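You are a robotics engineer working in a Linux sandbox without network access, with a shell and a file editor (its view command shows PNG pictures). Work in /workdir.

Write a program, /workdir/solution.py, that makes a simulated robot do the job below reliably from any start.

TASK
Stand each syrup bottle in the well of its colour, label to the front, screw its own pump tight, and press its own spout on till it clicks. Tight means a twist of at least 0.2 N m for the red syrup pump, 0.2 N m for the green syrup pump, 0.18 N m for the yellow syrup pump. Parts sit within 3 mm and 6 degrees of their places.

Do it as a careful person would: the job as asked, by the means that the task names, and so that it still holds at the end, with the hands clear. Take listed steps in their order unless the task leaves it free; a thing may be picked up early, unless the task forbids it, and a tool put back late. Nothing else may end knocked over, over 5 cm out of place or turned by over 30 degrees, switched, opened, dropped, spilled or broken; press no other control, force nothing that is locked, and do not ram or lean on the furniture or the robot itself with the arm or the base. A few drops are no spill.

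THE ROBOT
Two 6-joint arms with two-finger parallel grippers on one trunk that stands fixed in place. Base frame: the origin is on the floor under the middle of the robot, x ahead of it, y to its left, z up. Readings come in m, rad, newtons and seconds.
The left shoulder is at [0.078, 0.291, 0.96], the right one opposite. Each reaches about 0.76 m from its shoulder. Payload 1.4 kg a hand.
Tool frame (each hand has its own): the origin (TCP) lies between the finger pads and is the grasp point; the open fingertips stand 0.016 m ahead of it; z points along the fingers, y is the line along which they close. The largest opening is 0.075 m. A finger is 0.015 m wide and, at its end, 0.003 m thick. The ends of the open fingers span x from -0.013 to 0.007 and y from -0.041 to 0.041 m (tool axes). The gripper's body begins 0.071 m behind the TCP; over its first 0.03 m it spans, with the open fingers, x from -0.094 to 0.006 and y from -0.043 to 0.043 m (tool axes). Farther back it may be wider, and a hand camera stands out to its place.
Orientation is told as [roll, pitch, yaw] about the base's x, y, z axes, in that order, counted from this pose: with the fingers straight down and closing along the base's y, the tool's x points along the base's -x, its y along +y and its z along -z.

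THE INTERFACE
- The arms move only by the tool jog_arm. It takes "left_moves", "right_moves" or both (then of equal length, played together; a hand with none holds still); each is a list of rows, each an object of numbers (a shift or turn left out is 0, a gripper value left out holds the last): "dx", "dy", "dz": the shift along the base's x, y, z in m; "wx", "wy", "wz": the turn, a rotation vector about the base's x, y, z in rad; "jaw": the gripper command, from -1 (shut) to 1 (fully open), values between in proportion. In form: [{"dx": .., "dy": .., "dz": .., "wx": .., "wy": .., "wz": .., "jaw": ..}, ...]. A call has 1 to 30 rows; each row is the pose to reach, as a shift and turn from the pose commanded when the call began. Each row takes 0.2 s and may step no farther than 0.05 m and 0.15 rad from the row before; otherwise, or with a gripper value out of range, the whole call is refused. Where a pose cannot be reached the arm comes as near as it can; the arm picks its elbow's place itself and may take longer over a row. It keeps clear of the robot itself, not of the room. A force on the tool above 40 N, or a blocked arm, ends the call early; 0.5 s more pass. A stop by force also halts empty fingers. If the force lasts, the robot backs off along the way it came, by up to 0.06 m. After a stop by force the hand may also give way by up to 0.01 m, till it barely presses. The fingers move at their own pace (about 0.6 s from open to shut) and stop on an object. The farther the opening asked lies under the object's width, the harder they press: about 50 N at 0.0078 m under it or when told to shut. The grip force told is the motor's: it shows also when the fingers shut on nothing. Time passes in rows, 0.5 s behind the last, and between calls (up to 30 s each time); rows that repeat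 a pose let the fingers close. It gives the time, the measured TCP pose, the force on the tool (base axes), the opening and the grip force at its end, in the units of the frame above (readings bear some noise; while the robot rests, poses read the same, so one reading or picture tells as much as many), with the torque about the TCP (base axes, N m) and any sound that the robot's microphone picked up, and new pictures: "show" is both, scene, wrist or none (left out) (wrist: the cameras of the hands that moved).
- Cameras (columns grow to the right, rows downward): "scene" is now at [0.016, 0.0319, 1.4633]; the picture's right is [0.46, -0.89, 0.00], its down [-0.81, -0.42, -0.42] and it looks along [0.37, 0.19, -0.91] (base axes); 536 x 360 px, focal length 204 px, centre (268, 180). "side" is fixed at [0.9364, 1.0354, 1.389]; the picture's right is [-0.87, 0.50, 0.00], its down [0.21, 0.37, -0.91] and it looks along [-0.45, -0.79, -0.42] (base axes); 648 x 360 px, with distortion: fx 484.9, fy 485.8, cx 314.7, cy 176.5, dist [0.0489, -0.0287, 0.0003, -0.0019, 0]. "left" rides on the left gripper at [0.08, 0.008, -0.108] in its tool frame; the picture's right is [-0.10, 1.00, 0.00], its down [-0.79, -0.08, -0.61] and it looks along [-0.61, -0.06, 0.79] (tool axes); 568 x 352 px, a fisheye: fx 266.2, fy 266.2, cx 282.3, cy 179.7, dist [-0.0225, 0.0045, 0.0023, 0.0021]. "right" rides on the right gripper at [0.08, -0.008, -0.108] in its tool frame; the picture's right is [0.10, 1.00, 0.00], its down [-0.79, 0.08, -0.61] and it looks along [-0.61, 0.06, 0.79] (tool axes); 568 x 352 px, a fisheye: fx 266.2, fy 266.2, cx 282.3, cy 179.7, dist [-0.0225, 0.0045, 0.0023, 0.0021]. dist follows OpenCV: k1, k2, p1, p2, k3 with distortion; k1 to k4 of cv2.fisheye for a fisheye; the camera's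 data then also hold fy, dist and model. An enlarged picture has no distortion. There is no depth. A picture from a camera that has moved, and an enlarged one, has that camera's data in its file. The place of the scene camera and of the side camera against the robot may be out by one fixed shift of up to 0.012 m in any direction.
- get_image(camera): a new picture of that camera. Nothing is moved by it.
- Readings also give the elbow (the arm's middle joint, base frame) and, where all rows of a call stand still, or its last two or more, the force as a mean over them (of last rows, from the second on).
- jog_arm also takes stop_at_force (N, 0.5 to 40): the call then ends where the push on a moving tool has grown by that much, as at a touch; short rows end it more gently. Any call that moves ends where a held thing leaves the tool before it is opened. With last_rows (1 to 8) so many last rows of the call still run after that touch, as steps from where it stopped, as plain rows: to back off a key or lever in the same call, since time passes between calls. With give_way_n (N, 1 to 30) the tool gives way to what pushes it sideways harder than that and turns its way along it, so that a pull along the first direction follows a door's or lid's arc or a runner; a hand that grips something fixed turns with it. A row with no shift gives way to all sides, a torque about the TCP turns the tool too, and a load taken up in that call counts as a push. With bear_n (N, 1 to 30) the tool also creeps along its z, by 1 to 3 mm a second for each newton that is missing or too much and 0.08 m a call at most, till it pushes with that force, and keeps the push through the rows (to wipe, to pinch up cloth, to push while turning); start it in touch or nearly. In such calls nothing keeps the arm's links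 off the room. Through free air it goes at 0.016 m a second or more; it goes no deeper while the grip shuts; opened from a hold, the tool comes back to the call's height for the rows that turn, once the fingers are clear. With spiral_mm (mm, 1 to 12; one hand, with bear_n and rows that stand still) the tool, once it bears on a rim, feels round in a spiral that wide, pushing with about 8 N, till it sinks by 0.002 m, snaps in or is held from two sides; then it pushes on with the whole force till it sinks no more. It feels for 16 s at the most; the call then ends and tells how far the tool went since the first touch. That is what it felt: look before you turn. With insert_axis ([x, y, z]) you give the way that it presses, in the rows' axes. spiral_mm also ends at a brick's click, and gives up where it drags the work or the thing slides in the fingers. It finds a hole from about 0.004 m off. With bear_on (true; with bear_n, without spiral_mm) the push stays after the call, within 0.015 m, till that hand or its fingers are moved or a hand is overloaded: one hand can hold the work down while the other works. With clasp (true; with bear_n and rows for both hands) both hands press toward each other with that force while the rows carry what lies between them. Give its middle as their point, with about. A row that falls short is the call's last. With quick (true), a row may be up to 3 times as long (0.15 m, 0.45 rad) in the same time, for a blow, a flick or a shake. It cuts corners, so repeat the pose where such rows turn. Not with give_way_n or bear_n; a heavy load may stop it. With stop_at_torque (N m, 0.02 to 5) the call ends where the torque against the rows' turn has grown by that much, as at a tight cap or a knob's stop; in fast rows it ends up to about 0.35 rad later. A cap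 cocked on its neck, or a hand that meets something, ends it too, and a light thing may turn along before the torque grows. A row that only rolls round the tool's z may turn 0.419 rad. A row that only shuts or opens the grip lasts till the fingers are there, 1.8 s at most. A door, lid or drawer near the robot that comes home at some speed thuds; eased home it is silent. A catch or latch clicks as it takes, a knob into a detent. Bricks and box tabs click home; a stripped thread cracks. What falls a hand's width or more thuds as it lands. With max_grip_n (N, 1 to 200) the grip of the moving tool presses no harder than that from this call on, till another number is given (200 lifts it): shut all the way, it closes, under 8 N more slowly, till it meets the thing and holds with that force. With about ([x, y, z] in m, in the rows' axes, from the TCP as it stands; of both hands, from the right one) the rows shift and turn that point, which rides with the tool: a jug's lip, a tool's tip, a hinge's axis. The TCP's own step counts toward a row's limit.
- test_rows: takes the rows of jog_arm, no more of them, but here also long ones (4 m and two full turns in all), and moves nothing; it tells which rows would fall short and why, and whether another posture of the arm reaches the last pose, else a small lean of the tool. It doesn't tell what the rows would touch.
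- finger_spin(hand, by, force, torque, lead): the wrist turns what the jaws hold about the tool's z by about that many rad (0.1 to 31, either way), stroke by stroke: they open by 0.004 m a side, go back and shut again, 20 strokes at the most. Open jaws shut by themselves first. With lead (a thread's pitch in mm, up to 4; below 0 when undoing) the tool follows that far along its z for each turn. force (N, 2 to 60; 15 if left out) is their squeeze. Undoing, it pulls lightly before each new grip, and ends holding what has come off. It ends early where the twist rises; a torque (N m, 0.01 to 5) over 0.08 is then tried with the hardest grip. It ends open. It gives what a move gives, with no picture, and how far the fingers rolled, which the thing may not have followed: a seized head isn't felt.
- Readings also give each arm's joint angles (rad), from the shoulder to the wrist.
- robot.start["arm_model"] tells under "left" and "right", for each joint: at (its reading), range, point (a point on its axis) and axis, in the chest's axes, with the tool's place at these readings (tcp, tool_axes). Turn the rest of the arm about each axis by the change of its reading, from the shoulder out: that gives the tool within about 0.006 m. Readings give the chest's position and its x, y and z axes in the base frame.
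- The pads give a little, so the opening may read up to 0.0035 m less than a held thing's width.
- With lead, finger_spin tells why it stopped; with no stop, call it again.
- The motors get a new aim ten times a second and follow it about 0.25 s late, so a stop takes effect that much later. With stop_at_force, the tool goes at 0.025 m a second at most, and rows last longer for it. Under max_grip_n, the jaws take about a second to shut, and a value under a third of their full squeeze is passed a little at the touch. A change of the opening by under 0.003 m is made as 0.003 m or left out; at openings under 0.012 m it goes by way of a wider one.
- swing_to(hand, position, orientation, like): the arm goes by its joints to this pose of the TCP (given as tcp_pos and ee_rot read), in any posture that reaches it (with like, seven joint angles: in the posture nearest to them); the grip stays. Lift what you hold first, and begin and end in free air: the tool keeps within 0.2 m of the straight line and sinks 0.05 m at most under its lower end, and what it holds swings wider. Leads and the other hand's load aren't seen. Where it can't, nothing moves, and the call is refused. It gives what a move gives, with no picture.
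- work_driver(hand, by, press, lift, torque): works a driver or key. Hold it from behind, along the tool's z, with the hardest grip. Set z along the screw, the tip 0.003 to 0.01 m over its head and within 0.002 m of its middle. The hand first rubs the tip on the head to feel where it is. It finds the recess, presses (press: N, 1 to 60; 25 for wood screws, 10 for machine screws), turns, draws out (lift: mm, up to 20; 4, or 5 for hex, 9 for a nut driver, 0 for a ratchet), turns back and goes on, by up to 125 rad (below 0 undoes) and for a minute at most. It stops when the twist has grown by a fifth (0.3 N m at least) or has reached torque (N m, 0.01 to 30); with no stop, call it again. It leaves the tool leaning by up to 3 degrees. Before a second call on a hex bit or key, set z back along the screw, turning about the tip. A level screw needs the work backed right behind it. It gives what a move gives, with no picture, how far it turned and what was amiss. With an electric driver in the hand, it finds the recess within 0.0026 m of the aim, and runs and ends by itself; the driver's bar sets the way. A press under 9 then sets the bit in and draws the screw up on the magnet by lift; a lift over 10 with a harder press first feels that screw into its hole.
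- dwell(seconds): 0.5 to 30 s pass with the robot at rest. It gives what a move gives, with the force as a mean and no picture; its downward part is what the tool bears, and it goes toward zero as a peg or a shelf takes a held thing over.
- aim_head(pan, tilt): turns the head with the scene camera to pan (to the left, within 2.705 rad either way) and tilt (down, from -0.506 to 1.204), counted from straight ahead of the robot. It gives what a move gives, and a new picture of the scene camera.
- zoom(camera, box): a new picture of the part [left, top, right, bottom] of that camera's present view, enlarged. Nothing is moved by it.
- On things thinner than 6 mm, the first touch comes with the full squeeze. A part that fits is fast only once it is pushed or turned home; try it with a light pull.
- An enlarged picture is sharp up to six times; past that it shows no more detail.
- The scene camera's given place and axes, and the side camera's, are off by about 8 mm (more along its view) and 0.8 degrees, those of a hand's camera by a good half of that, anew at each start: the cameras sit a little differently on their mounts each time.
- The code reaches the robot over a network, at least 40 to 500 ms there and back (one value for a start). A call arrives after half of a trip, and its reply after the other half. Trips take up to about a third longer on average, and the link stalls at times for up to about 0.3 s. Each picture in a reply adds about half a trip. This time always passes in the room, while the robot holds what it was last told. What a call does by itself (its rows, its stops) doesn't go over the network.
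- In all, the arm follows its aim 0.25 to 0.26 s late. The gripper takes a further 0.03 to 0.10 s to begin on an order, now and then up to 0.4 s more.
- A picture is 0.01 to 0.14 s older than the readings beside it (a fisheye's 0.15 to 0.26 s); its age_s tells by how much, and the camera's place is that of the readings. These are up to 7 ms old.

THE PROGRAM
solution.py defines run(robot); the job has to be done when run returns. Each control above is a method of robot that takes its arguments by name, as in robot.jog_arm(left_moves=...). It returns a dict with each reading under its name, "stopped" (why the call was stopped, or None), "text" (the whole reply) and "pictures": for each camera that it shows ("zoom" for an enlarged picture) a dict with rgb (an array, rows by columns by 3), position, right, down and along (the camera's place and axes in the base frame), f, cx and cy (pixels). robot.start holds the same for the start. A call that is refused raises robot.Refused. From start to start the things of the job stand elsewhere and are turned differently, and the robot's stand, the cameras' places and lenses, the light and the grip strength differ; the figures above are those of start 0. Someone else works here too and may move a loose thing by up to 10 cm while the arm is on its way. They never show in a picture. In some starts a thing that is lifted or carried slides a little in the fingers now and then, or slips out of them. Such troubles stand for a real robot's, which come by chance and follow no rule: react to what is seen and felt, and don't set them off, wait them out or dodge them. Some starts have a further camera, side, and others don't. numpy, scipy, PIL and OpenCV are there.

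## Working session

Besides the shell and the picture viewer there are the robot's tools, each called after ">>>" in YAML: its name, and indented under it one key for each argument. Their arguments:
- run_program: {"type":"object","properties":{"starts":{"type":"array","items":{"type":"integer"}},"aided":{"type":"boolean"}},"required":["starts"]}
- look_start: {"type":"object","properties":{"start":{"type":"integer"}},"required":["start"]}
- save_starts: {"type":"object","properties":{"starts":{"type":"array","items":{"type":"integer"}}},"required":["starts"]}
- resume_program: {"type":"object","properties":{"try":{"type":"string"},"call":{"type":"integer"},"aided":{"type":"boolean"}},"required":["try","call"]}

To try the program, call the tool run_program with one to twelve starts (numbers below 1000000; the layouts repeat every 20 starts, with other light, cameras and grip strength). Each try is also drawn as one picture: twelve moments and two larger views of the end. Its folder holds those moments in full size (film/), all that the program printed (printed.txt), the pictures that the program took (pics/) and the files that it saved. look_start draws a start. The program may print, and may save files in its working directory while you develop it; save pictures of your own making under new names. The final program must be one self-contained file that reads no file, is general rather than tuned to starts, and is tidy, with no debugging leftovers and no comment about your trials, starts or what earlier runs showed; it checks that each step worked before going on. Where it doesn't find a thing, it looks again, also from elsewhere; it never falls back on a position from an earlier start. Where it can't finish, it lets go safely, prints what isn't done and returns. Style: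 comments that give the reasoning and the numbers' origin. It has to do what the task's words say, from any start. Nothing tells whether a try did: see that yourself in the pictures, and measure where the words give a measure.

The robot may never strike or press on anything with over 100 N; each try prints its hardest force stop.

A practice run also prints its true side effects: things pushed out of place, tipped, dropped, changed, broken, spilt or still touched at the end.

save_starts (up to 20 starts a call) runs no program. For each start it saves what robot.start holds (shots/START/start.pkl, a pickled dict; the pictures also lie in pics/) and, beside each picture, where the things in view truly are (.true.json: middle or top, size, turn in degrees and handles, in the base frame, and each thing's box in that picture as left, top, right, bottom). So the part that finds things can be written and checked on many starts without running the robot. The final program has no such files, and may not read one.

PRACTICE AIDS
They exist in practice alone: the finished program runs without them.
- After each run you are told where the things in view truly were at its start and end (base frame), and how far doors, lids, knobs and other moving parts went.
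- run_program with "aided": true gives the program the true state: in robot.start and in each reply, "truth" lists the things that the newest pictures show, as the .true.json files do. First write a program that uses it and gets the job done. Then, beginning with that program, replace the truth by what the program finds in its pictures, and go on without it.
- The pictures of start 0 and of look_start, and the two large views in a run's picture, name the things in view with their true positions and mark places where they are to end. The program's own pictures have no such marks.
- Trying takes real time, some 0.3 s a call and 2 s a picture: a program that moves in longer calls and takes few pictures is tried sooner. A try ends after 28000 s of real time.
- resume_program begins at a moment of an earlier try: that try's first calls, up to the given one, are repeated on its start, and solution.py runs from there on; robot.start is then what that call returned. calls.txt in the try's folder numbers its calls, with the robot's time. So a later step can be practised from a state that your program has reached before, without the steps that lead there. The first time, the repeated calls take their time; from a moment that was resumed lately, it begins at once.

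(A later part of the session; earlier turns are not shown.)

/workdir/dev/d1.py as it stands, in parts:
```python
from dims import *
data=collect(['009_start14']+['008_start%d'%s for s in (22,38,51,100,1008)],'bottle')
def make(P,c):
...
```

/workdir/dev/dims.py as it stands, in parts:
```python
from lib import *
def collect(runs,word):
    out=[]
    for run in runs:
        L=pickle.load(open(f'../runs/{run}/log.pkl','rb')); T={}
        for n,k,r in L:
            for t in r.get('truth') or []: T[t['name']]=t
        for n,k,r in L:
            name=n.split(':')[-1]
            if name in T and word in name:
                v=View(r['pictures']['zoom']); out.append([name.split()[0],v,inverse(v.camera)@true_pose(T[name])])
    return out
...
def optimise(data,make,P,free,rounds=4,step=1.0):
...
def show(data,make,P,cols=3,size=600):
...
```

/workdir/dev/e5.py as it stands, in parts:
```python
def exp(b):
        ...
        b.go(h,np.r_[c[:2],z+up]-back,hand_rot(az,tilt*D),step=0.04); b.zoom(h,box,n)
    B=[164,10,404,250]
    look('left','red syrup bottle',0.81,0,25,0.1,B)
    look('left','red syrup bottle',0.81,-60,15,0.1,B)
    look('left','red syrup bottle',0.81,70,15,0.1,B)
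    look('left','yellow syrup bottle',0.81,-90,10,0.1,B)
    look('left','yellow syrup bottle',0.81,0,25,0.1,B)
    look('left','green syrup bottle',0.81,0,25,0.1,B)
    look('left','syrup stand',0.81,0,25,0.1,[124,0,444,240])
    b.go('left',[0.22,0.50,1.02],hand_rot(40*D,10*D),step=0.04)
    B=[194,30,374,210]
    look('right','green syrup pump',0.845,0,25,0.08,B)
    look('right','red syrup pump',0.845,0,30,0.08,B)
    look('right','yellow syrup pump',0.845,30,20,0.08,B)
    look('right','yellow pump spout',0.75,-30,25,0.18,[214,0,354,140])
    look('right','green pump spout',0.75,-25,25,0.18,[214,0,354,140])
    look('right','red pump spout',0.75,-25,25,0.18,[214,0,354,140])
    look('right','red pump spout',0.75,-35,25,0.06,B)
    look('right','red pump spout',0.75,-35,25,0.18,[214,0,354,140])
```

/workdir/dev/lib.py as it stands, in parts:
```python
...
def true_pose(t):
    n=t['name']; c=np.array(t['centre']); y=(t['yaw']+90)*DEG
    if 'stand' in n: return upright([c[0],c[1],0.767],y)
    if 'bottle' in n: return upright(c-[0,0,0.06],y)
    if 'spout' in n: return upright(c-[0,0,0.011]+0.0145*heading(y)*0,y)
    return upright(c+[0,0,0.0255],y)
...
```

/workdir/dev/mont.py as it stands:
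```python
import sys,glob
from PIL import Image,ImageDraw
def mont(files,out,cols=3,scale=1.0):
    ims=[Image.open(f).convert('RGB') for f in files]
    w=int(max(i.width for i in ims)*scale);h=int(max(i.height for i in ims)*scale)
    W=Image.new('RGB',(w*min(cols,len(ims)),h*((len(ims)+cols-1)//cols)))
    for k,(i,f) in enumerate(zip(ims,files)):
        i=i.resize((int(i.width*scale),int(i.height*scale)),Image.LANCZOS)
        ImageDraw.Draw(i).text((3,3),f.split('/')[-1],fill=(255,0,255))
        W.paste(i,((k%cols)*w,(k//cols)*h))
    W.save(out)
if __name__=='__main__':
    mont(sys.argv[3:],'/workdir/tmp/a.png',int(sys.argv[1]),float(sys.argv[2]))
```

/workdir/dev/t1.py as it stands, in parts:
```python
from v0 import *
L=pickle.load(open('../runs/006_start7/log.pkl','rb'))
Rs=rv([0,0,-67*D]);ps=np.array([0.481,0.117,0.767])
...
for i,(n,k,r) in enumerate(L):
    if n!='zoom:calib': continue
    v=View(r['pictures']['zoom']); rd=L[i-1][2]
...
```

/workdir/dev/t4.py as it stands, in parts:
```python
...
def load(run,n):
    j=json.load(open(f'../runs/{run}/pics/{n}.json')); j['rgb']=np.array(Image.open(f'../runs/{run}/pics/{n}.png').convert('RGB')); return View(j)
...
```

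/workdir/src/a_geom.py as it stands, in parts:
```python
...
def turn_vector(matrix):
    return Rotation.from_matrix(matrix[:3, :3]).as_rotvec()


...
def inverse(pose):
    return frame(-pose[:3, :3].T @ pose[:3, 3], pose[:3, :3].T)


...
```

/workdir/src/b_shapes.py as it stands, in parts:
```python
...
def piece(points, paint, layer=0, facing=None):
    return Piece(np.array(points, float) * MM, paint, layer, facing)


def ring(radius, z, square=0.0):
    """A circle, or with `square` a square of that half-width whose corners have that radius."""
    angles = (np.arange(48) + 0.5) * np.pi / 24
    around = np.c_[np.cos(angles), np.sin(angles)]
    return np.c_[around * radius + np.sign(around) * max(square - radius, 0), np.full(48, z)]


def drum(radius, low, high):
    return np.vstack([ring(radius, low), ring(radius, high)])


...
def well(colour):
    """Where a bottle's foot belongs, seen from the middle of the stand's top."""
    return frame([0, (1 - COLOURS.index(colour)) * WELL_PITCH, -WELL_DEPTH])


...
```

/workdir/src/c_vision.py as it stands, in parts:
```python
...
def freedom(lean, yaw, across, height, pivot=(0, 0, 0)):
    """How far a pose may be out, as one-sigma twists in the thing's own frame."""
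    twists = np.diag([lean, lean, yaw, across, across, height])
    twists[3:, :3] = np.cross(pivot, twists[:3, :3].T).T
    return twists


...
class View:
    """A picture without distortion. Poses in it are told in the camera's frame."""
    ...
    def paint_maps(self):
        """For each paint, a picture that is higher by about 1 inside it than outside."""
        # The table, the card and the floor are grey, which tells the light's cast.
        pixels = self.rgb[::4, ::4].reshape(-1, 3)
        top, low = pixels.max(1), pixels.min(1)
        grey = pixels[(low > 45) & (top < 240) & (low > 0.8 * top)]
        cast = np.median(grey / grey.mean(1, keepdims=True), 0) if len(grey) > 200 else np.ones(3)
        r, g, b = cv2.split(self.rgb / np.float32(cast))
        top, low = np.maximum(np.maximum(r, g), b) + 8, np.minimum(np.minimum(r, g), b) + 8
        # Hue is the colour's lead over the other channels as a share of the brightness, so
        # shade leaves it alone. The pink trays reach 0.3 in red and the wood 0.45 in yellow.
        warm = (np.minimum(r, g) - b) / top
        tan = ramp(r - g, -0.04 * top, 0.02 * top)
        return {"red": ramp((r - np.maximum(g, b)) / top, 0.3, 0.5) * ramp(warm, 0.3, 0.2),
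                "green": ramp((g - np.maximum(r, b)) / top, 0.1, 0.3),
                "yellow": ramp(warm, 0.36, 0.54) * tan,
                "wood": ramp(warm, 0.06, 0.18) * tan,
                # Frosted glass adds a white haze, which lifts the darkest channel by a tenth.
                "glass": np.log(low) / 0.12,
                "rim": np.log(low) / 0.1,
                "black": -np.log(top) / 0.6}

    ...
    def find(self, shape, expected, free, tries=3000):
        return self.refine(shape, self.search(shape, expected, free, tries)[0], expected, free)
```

View /workdir/tmp/a.png

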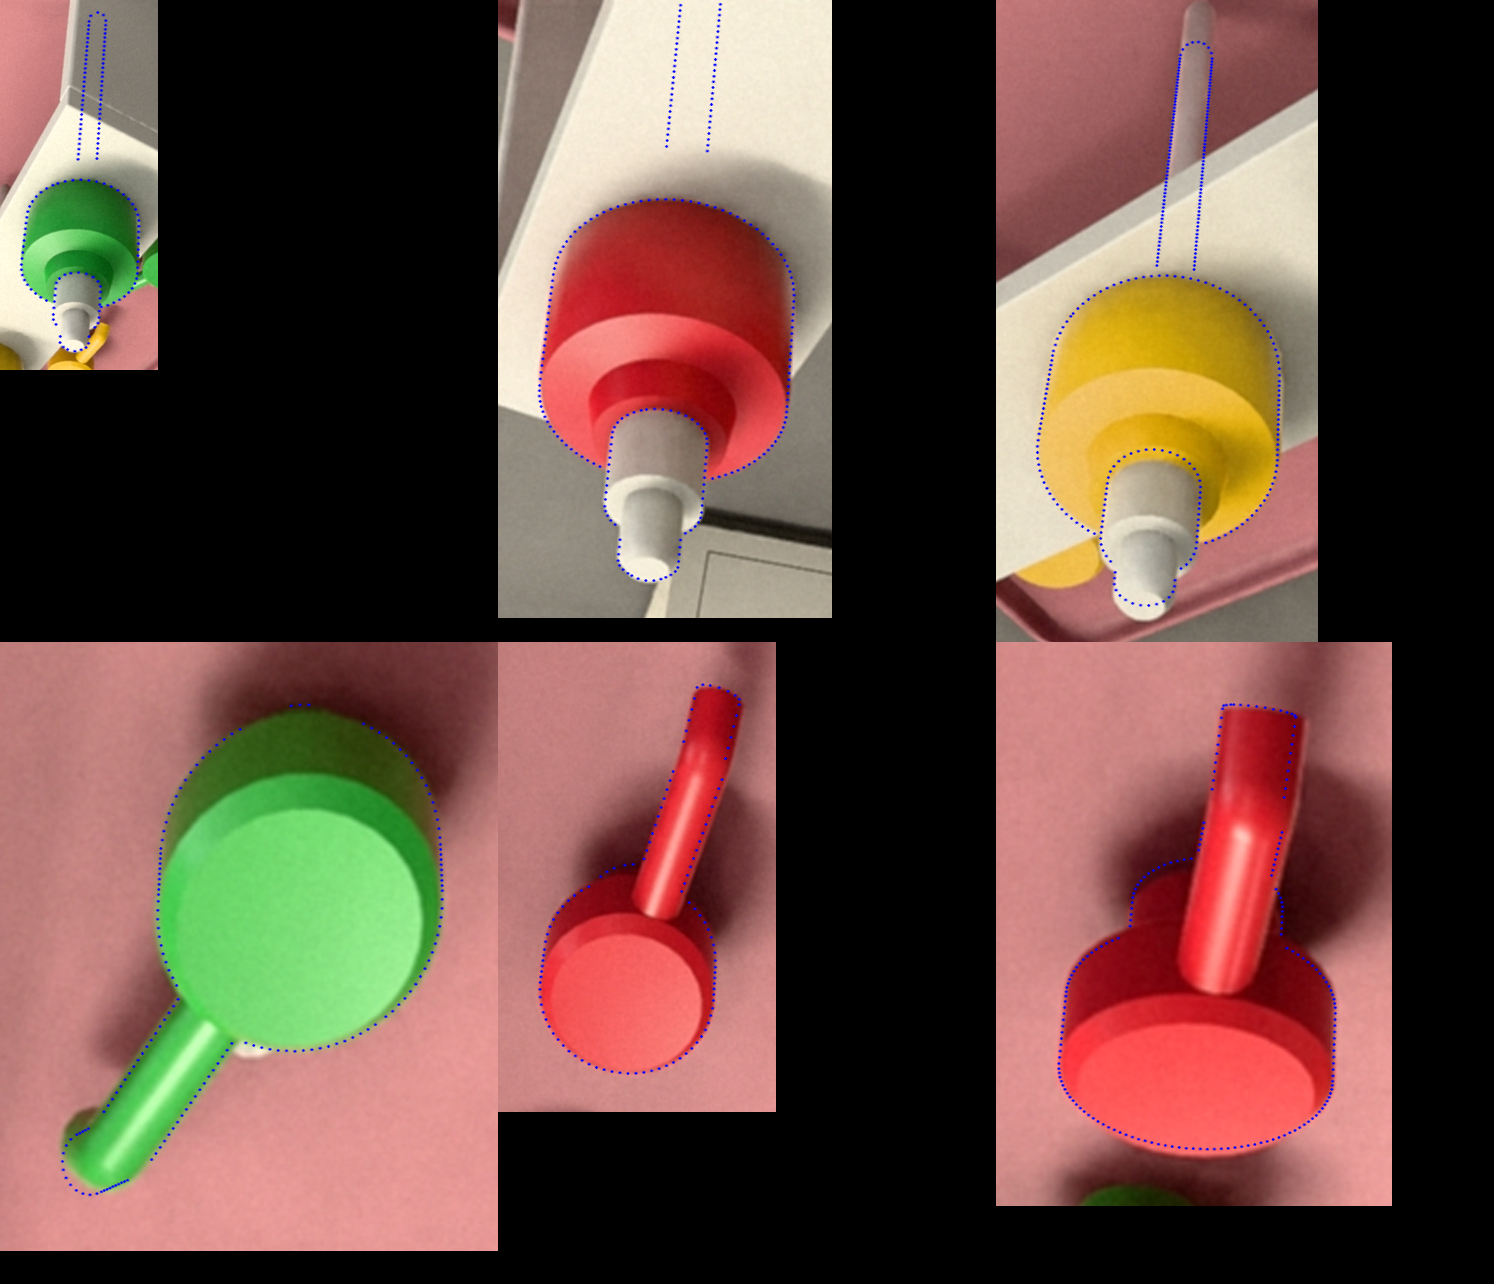

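```bash
cd /workdir; sed -i 's/ramp(warm, 0.36, 0.54)/ramp(warm, 0.3, 0.52)/' src/c_vision.py; cd dev; python3 - <<'E'
s=open('dims.py').read()
s=s.replace("def collect(runs,word):","def shrink(p,k):\n    return dict(p,rgb=cv2.resize(p['rgb'],None,fx=k,fy=k,interpolation=cv2.INTER_AREA),f=p['f']*k,cx=p['cx']*k,cy=p['cy']*k)\ndef collect(runs,word,k=1):")
s=s.replace("View(r['pictures']['zoom'])","View(shrink(r['pictures']['zoom'],k))")
open('dims.py','w').write(s)
E
cat > d2.py <<'E'
from dims import *
data=collect(['009_start14'],'spout',0.75)[1:]
def make(P,c):
    return [piece(drum(P['rs'], 0, P['h0']), c),
            piece(np.vstack([drum(14, P['h0'], P['h1']),ring(P['rt'],22)]), c),
            piece(rod((-12, 0, P['nz']), (-P['nx'], 0, P['nz2']), P['nr']), c),
            piece(rod((-P['nx'], 0, P['nz2']), (-P['tx'], 0, P['tz']), P['nr']), c),
            piece(ring(P['rt'],22), "edge",1)]
P=dict(rs=8,h0=10,h1=20,rt=12,nz=15,nz2=15,nx=34,nr=4,tx=40,tz=8)
free=freedom(2*DEG,3*DEG,0.015,0.01,(0,0,0.015))
for d in data: d.append(d[1].find(make(P,d[0]),d[2],free,12000).pose)
P=optimise(data,make,P,free,step=0.5,rounds=6)
for d in data: print(turn_vector(d[1].camera@d[3])/DEG)
show(data,make,P,4,700)
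E
python3 d2.py; cp ../tmp/a.png ../tmp/b.png
cat > d3.py <<'E'
from dims import *
data=collect(['009_start14'],'syrup pump',0.75)
def make(P,c):
    return [piece(drum(17, 0, P['ch']), c, 1),piece(ring(17,P['ch']),'edge',1),
            piece(drum(P['r1'], P['ch'], P['h1']), c, 1),
            piece(drum(P['r2'], P['h1'], P['h2']), "edge", 2),
            piece(np.vstack([drum(P['r3'], P['h2'], P['h3']), ring(P['r4'], 44)]), "edge", 2)]
P=dict(ch=18,r1=10,h1=24,r2=6.5,h2=35,r3=4,h3=42,r4=2.8)
free=freedom(3*DEG,3*DEG,0.015,0.01,(0,0,0.015))
for d in data: d.append(d[1].find(make(P,d[0]),d[2],free,12000).pose)
P=optimise(data,make,P,free,step=0.5,rounds=6)
for d in data: print(turn_vector(d[1].camera@d[3])/DEG)
show(data,make,P,4,700)
E
python3 d3.py; python3 mont.py 1 1 ../tmp/a.png ../tmp/b.png
```

```text
Traceback (most recent call last):
  File "/workdir/dev/d2.py", line 2, in <module>
    data=collect(['009_start14'],'spout',0.75)[1:]
         ~~~~~~~^^^^^^^^^^^^^^^^^^^^^^^^^^^^^^
  File "/workdir/dev/dims.py", line 13, in collect
    v=View(shrink(r['pictures']['zoom'],k)); out.append([name.split()[0],v,inverse(v.camera)@true_pose(T[name])])
           ~~~~~~^^^^^^^^^^^^^^^^^^^^^^^^^
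  File "/workdir/dev/dims.py", line 3, in shrink
    return dict(p,rgb=cv2.resize(p['rgb'],None,fx=k,fy=k,interpolation=cv2.INTER_AREA),f=p['f']*k,cx=p['cx']*k,cy=p['cy']*k)
                      ~~~~~~~~~~^^^^^^^^^^^^^^^^^^^^^^^^^^^^^^^^^^^^^^^^^^^^^^^^^^^^^^
cv2.error: OpenCV(4.12.0) :-1: error: (-5:Bad argument) in function 'resize'
> Overload resolution failed:
>  - Argument 'fx' can not be treated as a double
>  - Argument 'fx' can not be treated as a double

Traceback (most recent call last):
  File "/workdir/dev/d3.py", line 2, in <module>
    data=collect(['009_start14'],'syrup pump',0.75)
  File "/workdir/dev/dims.py", line 13, in collect
    v=View(shrink(r['pictures']['zoom'],k)); out.append([name.split()[0],v,inverse(v.camera)@true_pose(T[name])])
           ~~~~~~^^^^^^^^^^^^^^^^^^^^^^^^^
  File "/workdir/dev/dims.py", line 3, in shrink
    return dict(p,rgb=cv2.resize(p['rgb'],None,fx=k,fy=k,interpolation=cv2.INTER_AREA),f=p['f']*k,cx=p['cx']*k,cy=p['cy']*k)
                      ~~~~~~~~~~^^^^^^^^^^^^^^^^^^^^^^^^^^^^^^^^^^^^^^^^^^^^^^^^^^^^^^
cv2.error: OpenCV(4.12.0) :-1: error: (-5:Bad argument) in function 'resize'
> Overload resolution failed:
>  - Argument 'fx' can not be treated as a double
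>  - Argument 'fx' can not be treated as a double
```

View /workdir/tmp/a.png

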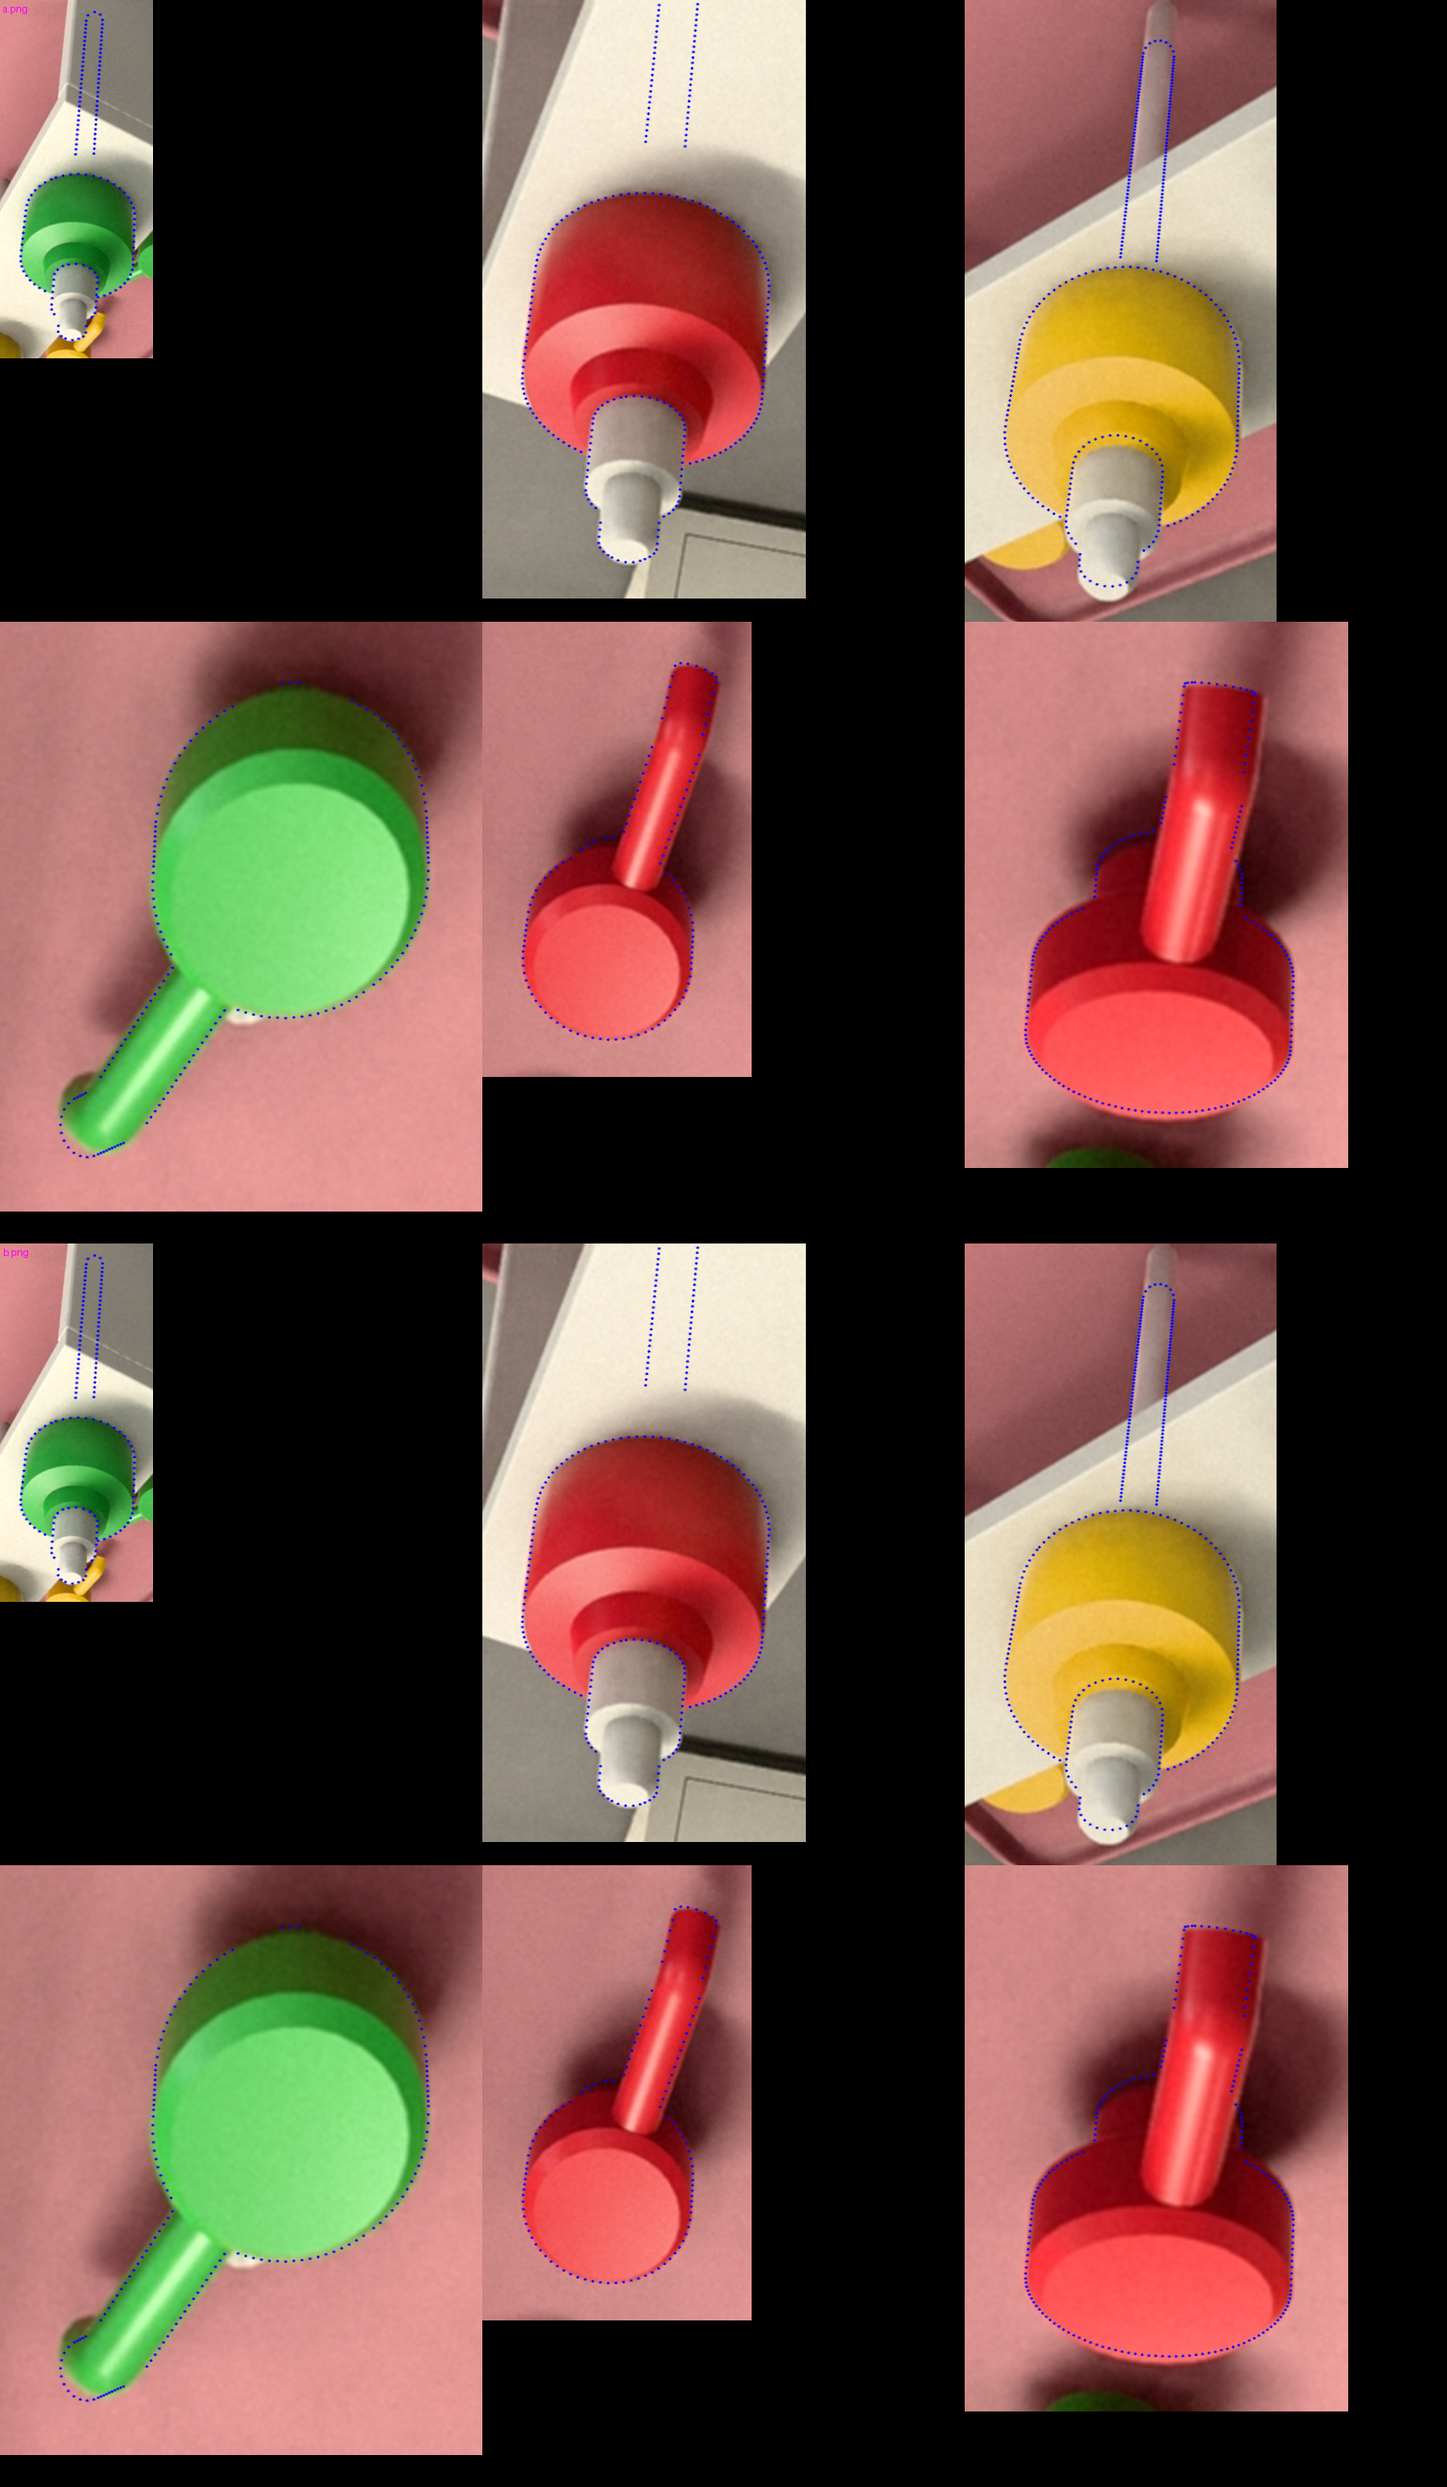

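```bash
cd /workdir/dev; sed -i 's/def collect(runs,word,k=1)/def collect(runs,word,sc=1.0)/; s/\[.zoom.\],k))/["zoom"],sc))/' dims.py; python3 d2.py && cp ../tmp/a.png ../tmp/b.png && python3 d3.py && python3 mont.py 1 0.7 ../tmp/a.png ../tmp/b.png
```

```text
start 0.2695897631875926
0.2572 {'rs': 8, 'h0': 10.5, 'h1': 20, 'rt': 12, 'nz': 15, 'nz2': 15, 'nx': 34, 'nr': 3.5, 'tx': 40, 'tz': 8}
0.2386 {'rs': 8, 'h0': 10.5, 'h1': 19.5, 'rt': 12, 'nz': 15, 'nz2': 15, 'nx': 34, 'nr': 3.5, 'tx': 40, 'tz': 8}
0.2377 {'rs': 8, 'h0': 10.5, 'h1': 19.5, 'rt': 12, 'nz': 15.3, 'nz2': 15, 'nx': 34, 'nr': 3.5, 'tx': 39.7, 'tz': 8}
0.2323 {'rs': 8.3, 'h0': 10.5, 'h1': 19.5, 'rt': 12, 'nz': 15.3, 'nz2': 15, 'nx': 34, 'nr': 3.8, 'tx': 39.400000000000006, 'tz': 8}
0.2204 {'rs': 8.3, 'h0': 10.5, 'h1': 19.5, 'rt': 12, 'nz': 15.3, 'nz2': 15, 'nx': 34.36, 'nr': 3.6199999999999997, 'tx': 39.400000000000006, 'tz': 8}
0.2181 {'rs': 8.3, 'h0': 10.5, 'h1': 19.5, 'rt': 12, 'nz': 15.48, 'nz2': 15.36, 'nx': 34.36, 'nr': 3.6199999999999997, 'tx': 39.400000000000006, 'tz': 8}
[  1.8657  -0.0491 160.2412]
[-0.1421  0.649   1.5501]
[-0.0315  1.6106  1.8404]
[-0.9273  1.0732  2.2558]
start 0.25626713572033794
0.2347 {'ch': 18.5, 'r1': 10, 'h1': 24, 'r2': 6.5, 'h2': 34.5, 'r3': 4, 'h3': 42.5, 'r4': 2.8}
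0.233 {'ch': 18.0, 'r1': 10, 'h1': 24, 'r2': 6.5, 'h2': 34.5, 'r3': 4, 'h3': 42.5, 'r4': 2.8}
0.233 {'ch': 18.0, 'r1': 10, 'h1': 24, 'r2': 6.5, 'h2': 34.5, 'r3': 4, 'h3': 42.5, 'r4': 2.8}
0.233 {'ch': 18.0, 'r1': 10, 'h1': 24, 'r2': 6.5, 'h2': 34.5, 'r3': 4, 'h3': 42.5, 'r4': 2.8}
0.233 {'ch': 18.0, 'r1': 10, 'h1': 24, 'r2': 6.5, 'h2': 34.5, 'r3': 4, 'h3': 42.5, 'r4': 2.8}
0.233 {'ch': 18.0, 'r1': 10, 'h1': 24, 'r2': 6.5, 'h2': 34.5, 'r3': 4, 'h3': 42.5, 'r4': 2.8}
[ 1.7482 -1.0269  3.0913]
[0.9216 2.5796 3.4695]
[0.9662 3.2804 2.8744]
```

View /workdir/tmp/a.png

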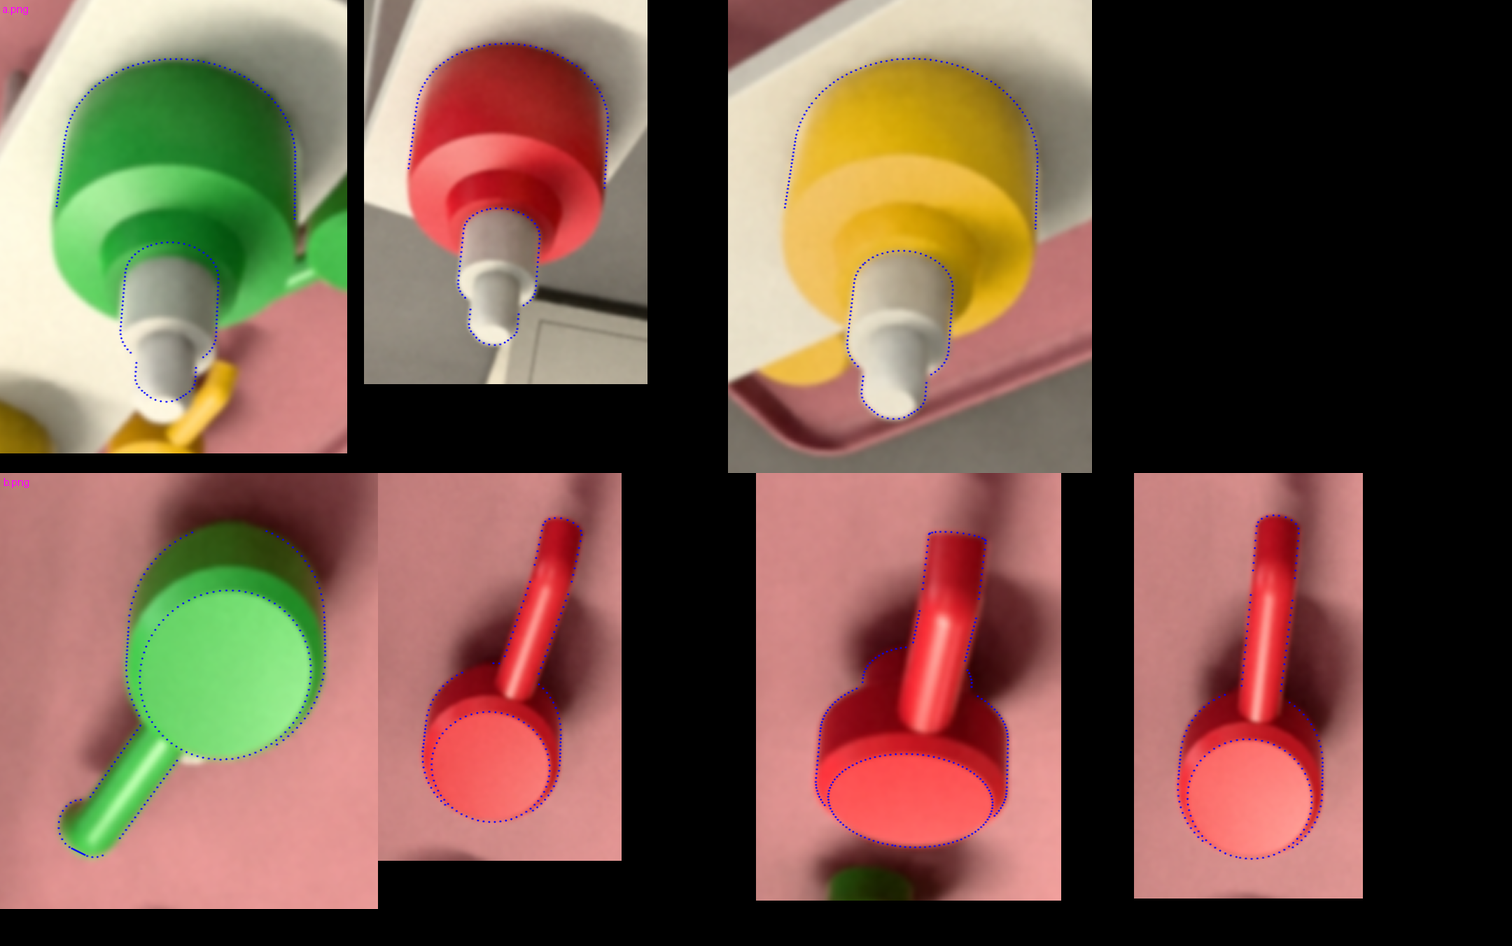

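```bash
cd /workdir/dev; cat > d4.py <<'E'
from dims import *
L=pickle.load(open('../runs/006_start7/log.pkl','rb'))
T={t['name']:t for t in L[0][2]['truth']}
data=[]
for n,k,r in L:
    if n=='zoom:calib':
        v=View(r['pictures']['zoom']); data.append(['',v,inverse(v.camera)@true_pose(T['syrup stand'])])
data=data[::2]+collect(['009_start14'],'stand')
def make(P,c):
    shape = [piece(box((-P['w'], P['w']), (-P['l'], P['l']), (-P['h'], 0)), "wood"),
             piece(box((-P['w'], P['w']), (-P['l'], P['l']), (0,)), "edge", 1)]
    for colour in COLOURS:
        y = well(colour)[1, 3] / MM; q=P['q']
        shape += [piece(box((-q, q), (y - q, y + q), (0,)), "edge", 2),
                  piece(box((-P['s0'], -P['s1']), (y - P['sl'], y + P['sl']), (0,)), colour, 2),
                  piece(box((-P['w'],), (y - P['pl'], y + P['pl']), (-P['p0'], -P['p1'])), colour, 2, (-1, 0, 0))]
    return shape
P=dict(w=41,l=124,h=32,q=24.85,s0=39,s1=29,sl=27,pl=27,p0=27,p1=8)
free=freedom(3*DEG,3*DEG,0.015,0.01)
for d in data: d.append(d[1].find(make(P,d[0]),d[2],free,12000).pose)
P=optimise(data,make,P,free,step=1,rounds=6)
show(data,make,P,3,1200)
E
cp ../tmp/a.png ../tmp/c.png; python3 d4.py; cp ../tmp/a.png ../tmp/d.png; cp ../tmp/c.png ../tmp/a.png
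```

```text
start 0.19794399737880805
0.1673 {'w': 41, 'l': 124, 'h': 31, 'q': 24.85, 's0': 39, 's1': 29, 'sl': 27, 'pl': 27, 'p0': 26, 'p1': 6}
0.1673 {'w': 41, 'l': 124, 'h': 31, 'q': 24.85, 's0': 39, 's1': 29, 'sl': 27, 'pl': 27, 'p0': 26, 'p1': 6}
0.1673 {'w': 41, 'l': 124, 'h': 31, 'q': 24.85, 's0': 39, 's1': 29, 'sl': 27, 'pl': 27, 'p0': 26, 'p1': 6}
0.1673 {'w': 41, 'l': 124, 'h': 31, 'q': 24.85, 's0': 39, 's1': 29, 'sl': 27, 'pl': 27, 'p0': 26, 'p1': 6}
0.1669 {'w': 41, 'l': 124, 'h': 31, 'q': 24.85, 's0': 39, 's1': 29, 'sl': 27, 'pl': 27, 'p0': 26.36, 'p1': 6}
0.1669 {'w': 41, 'l': 124, 'h': 31, 'q': 24.85, 's0': 39, 's1': 29, 'sl': 27, 'pl': 27, 'p0': 26.36, 'p1': 6}
```

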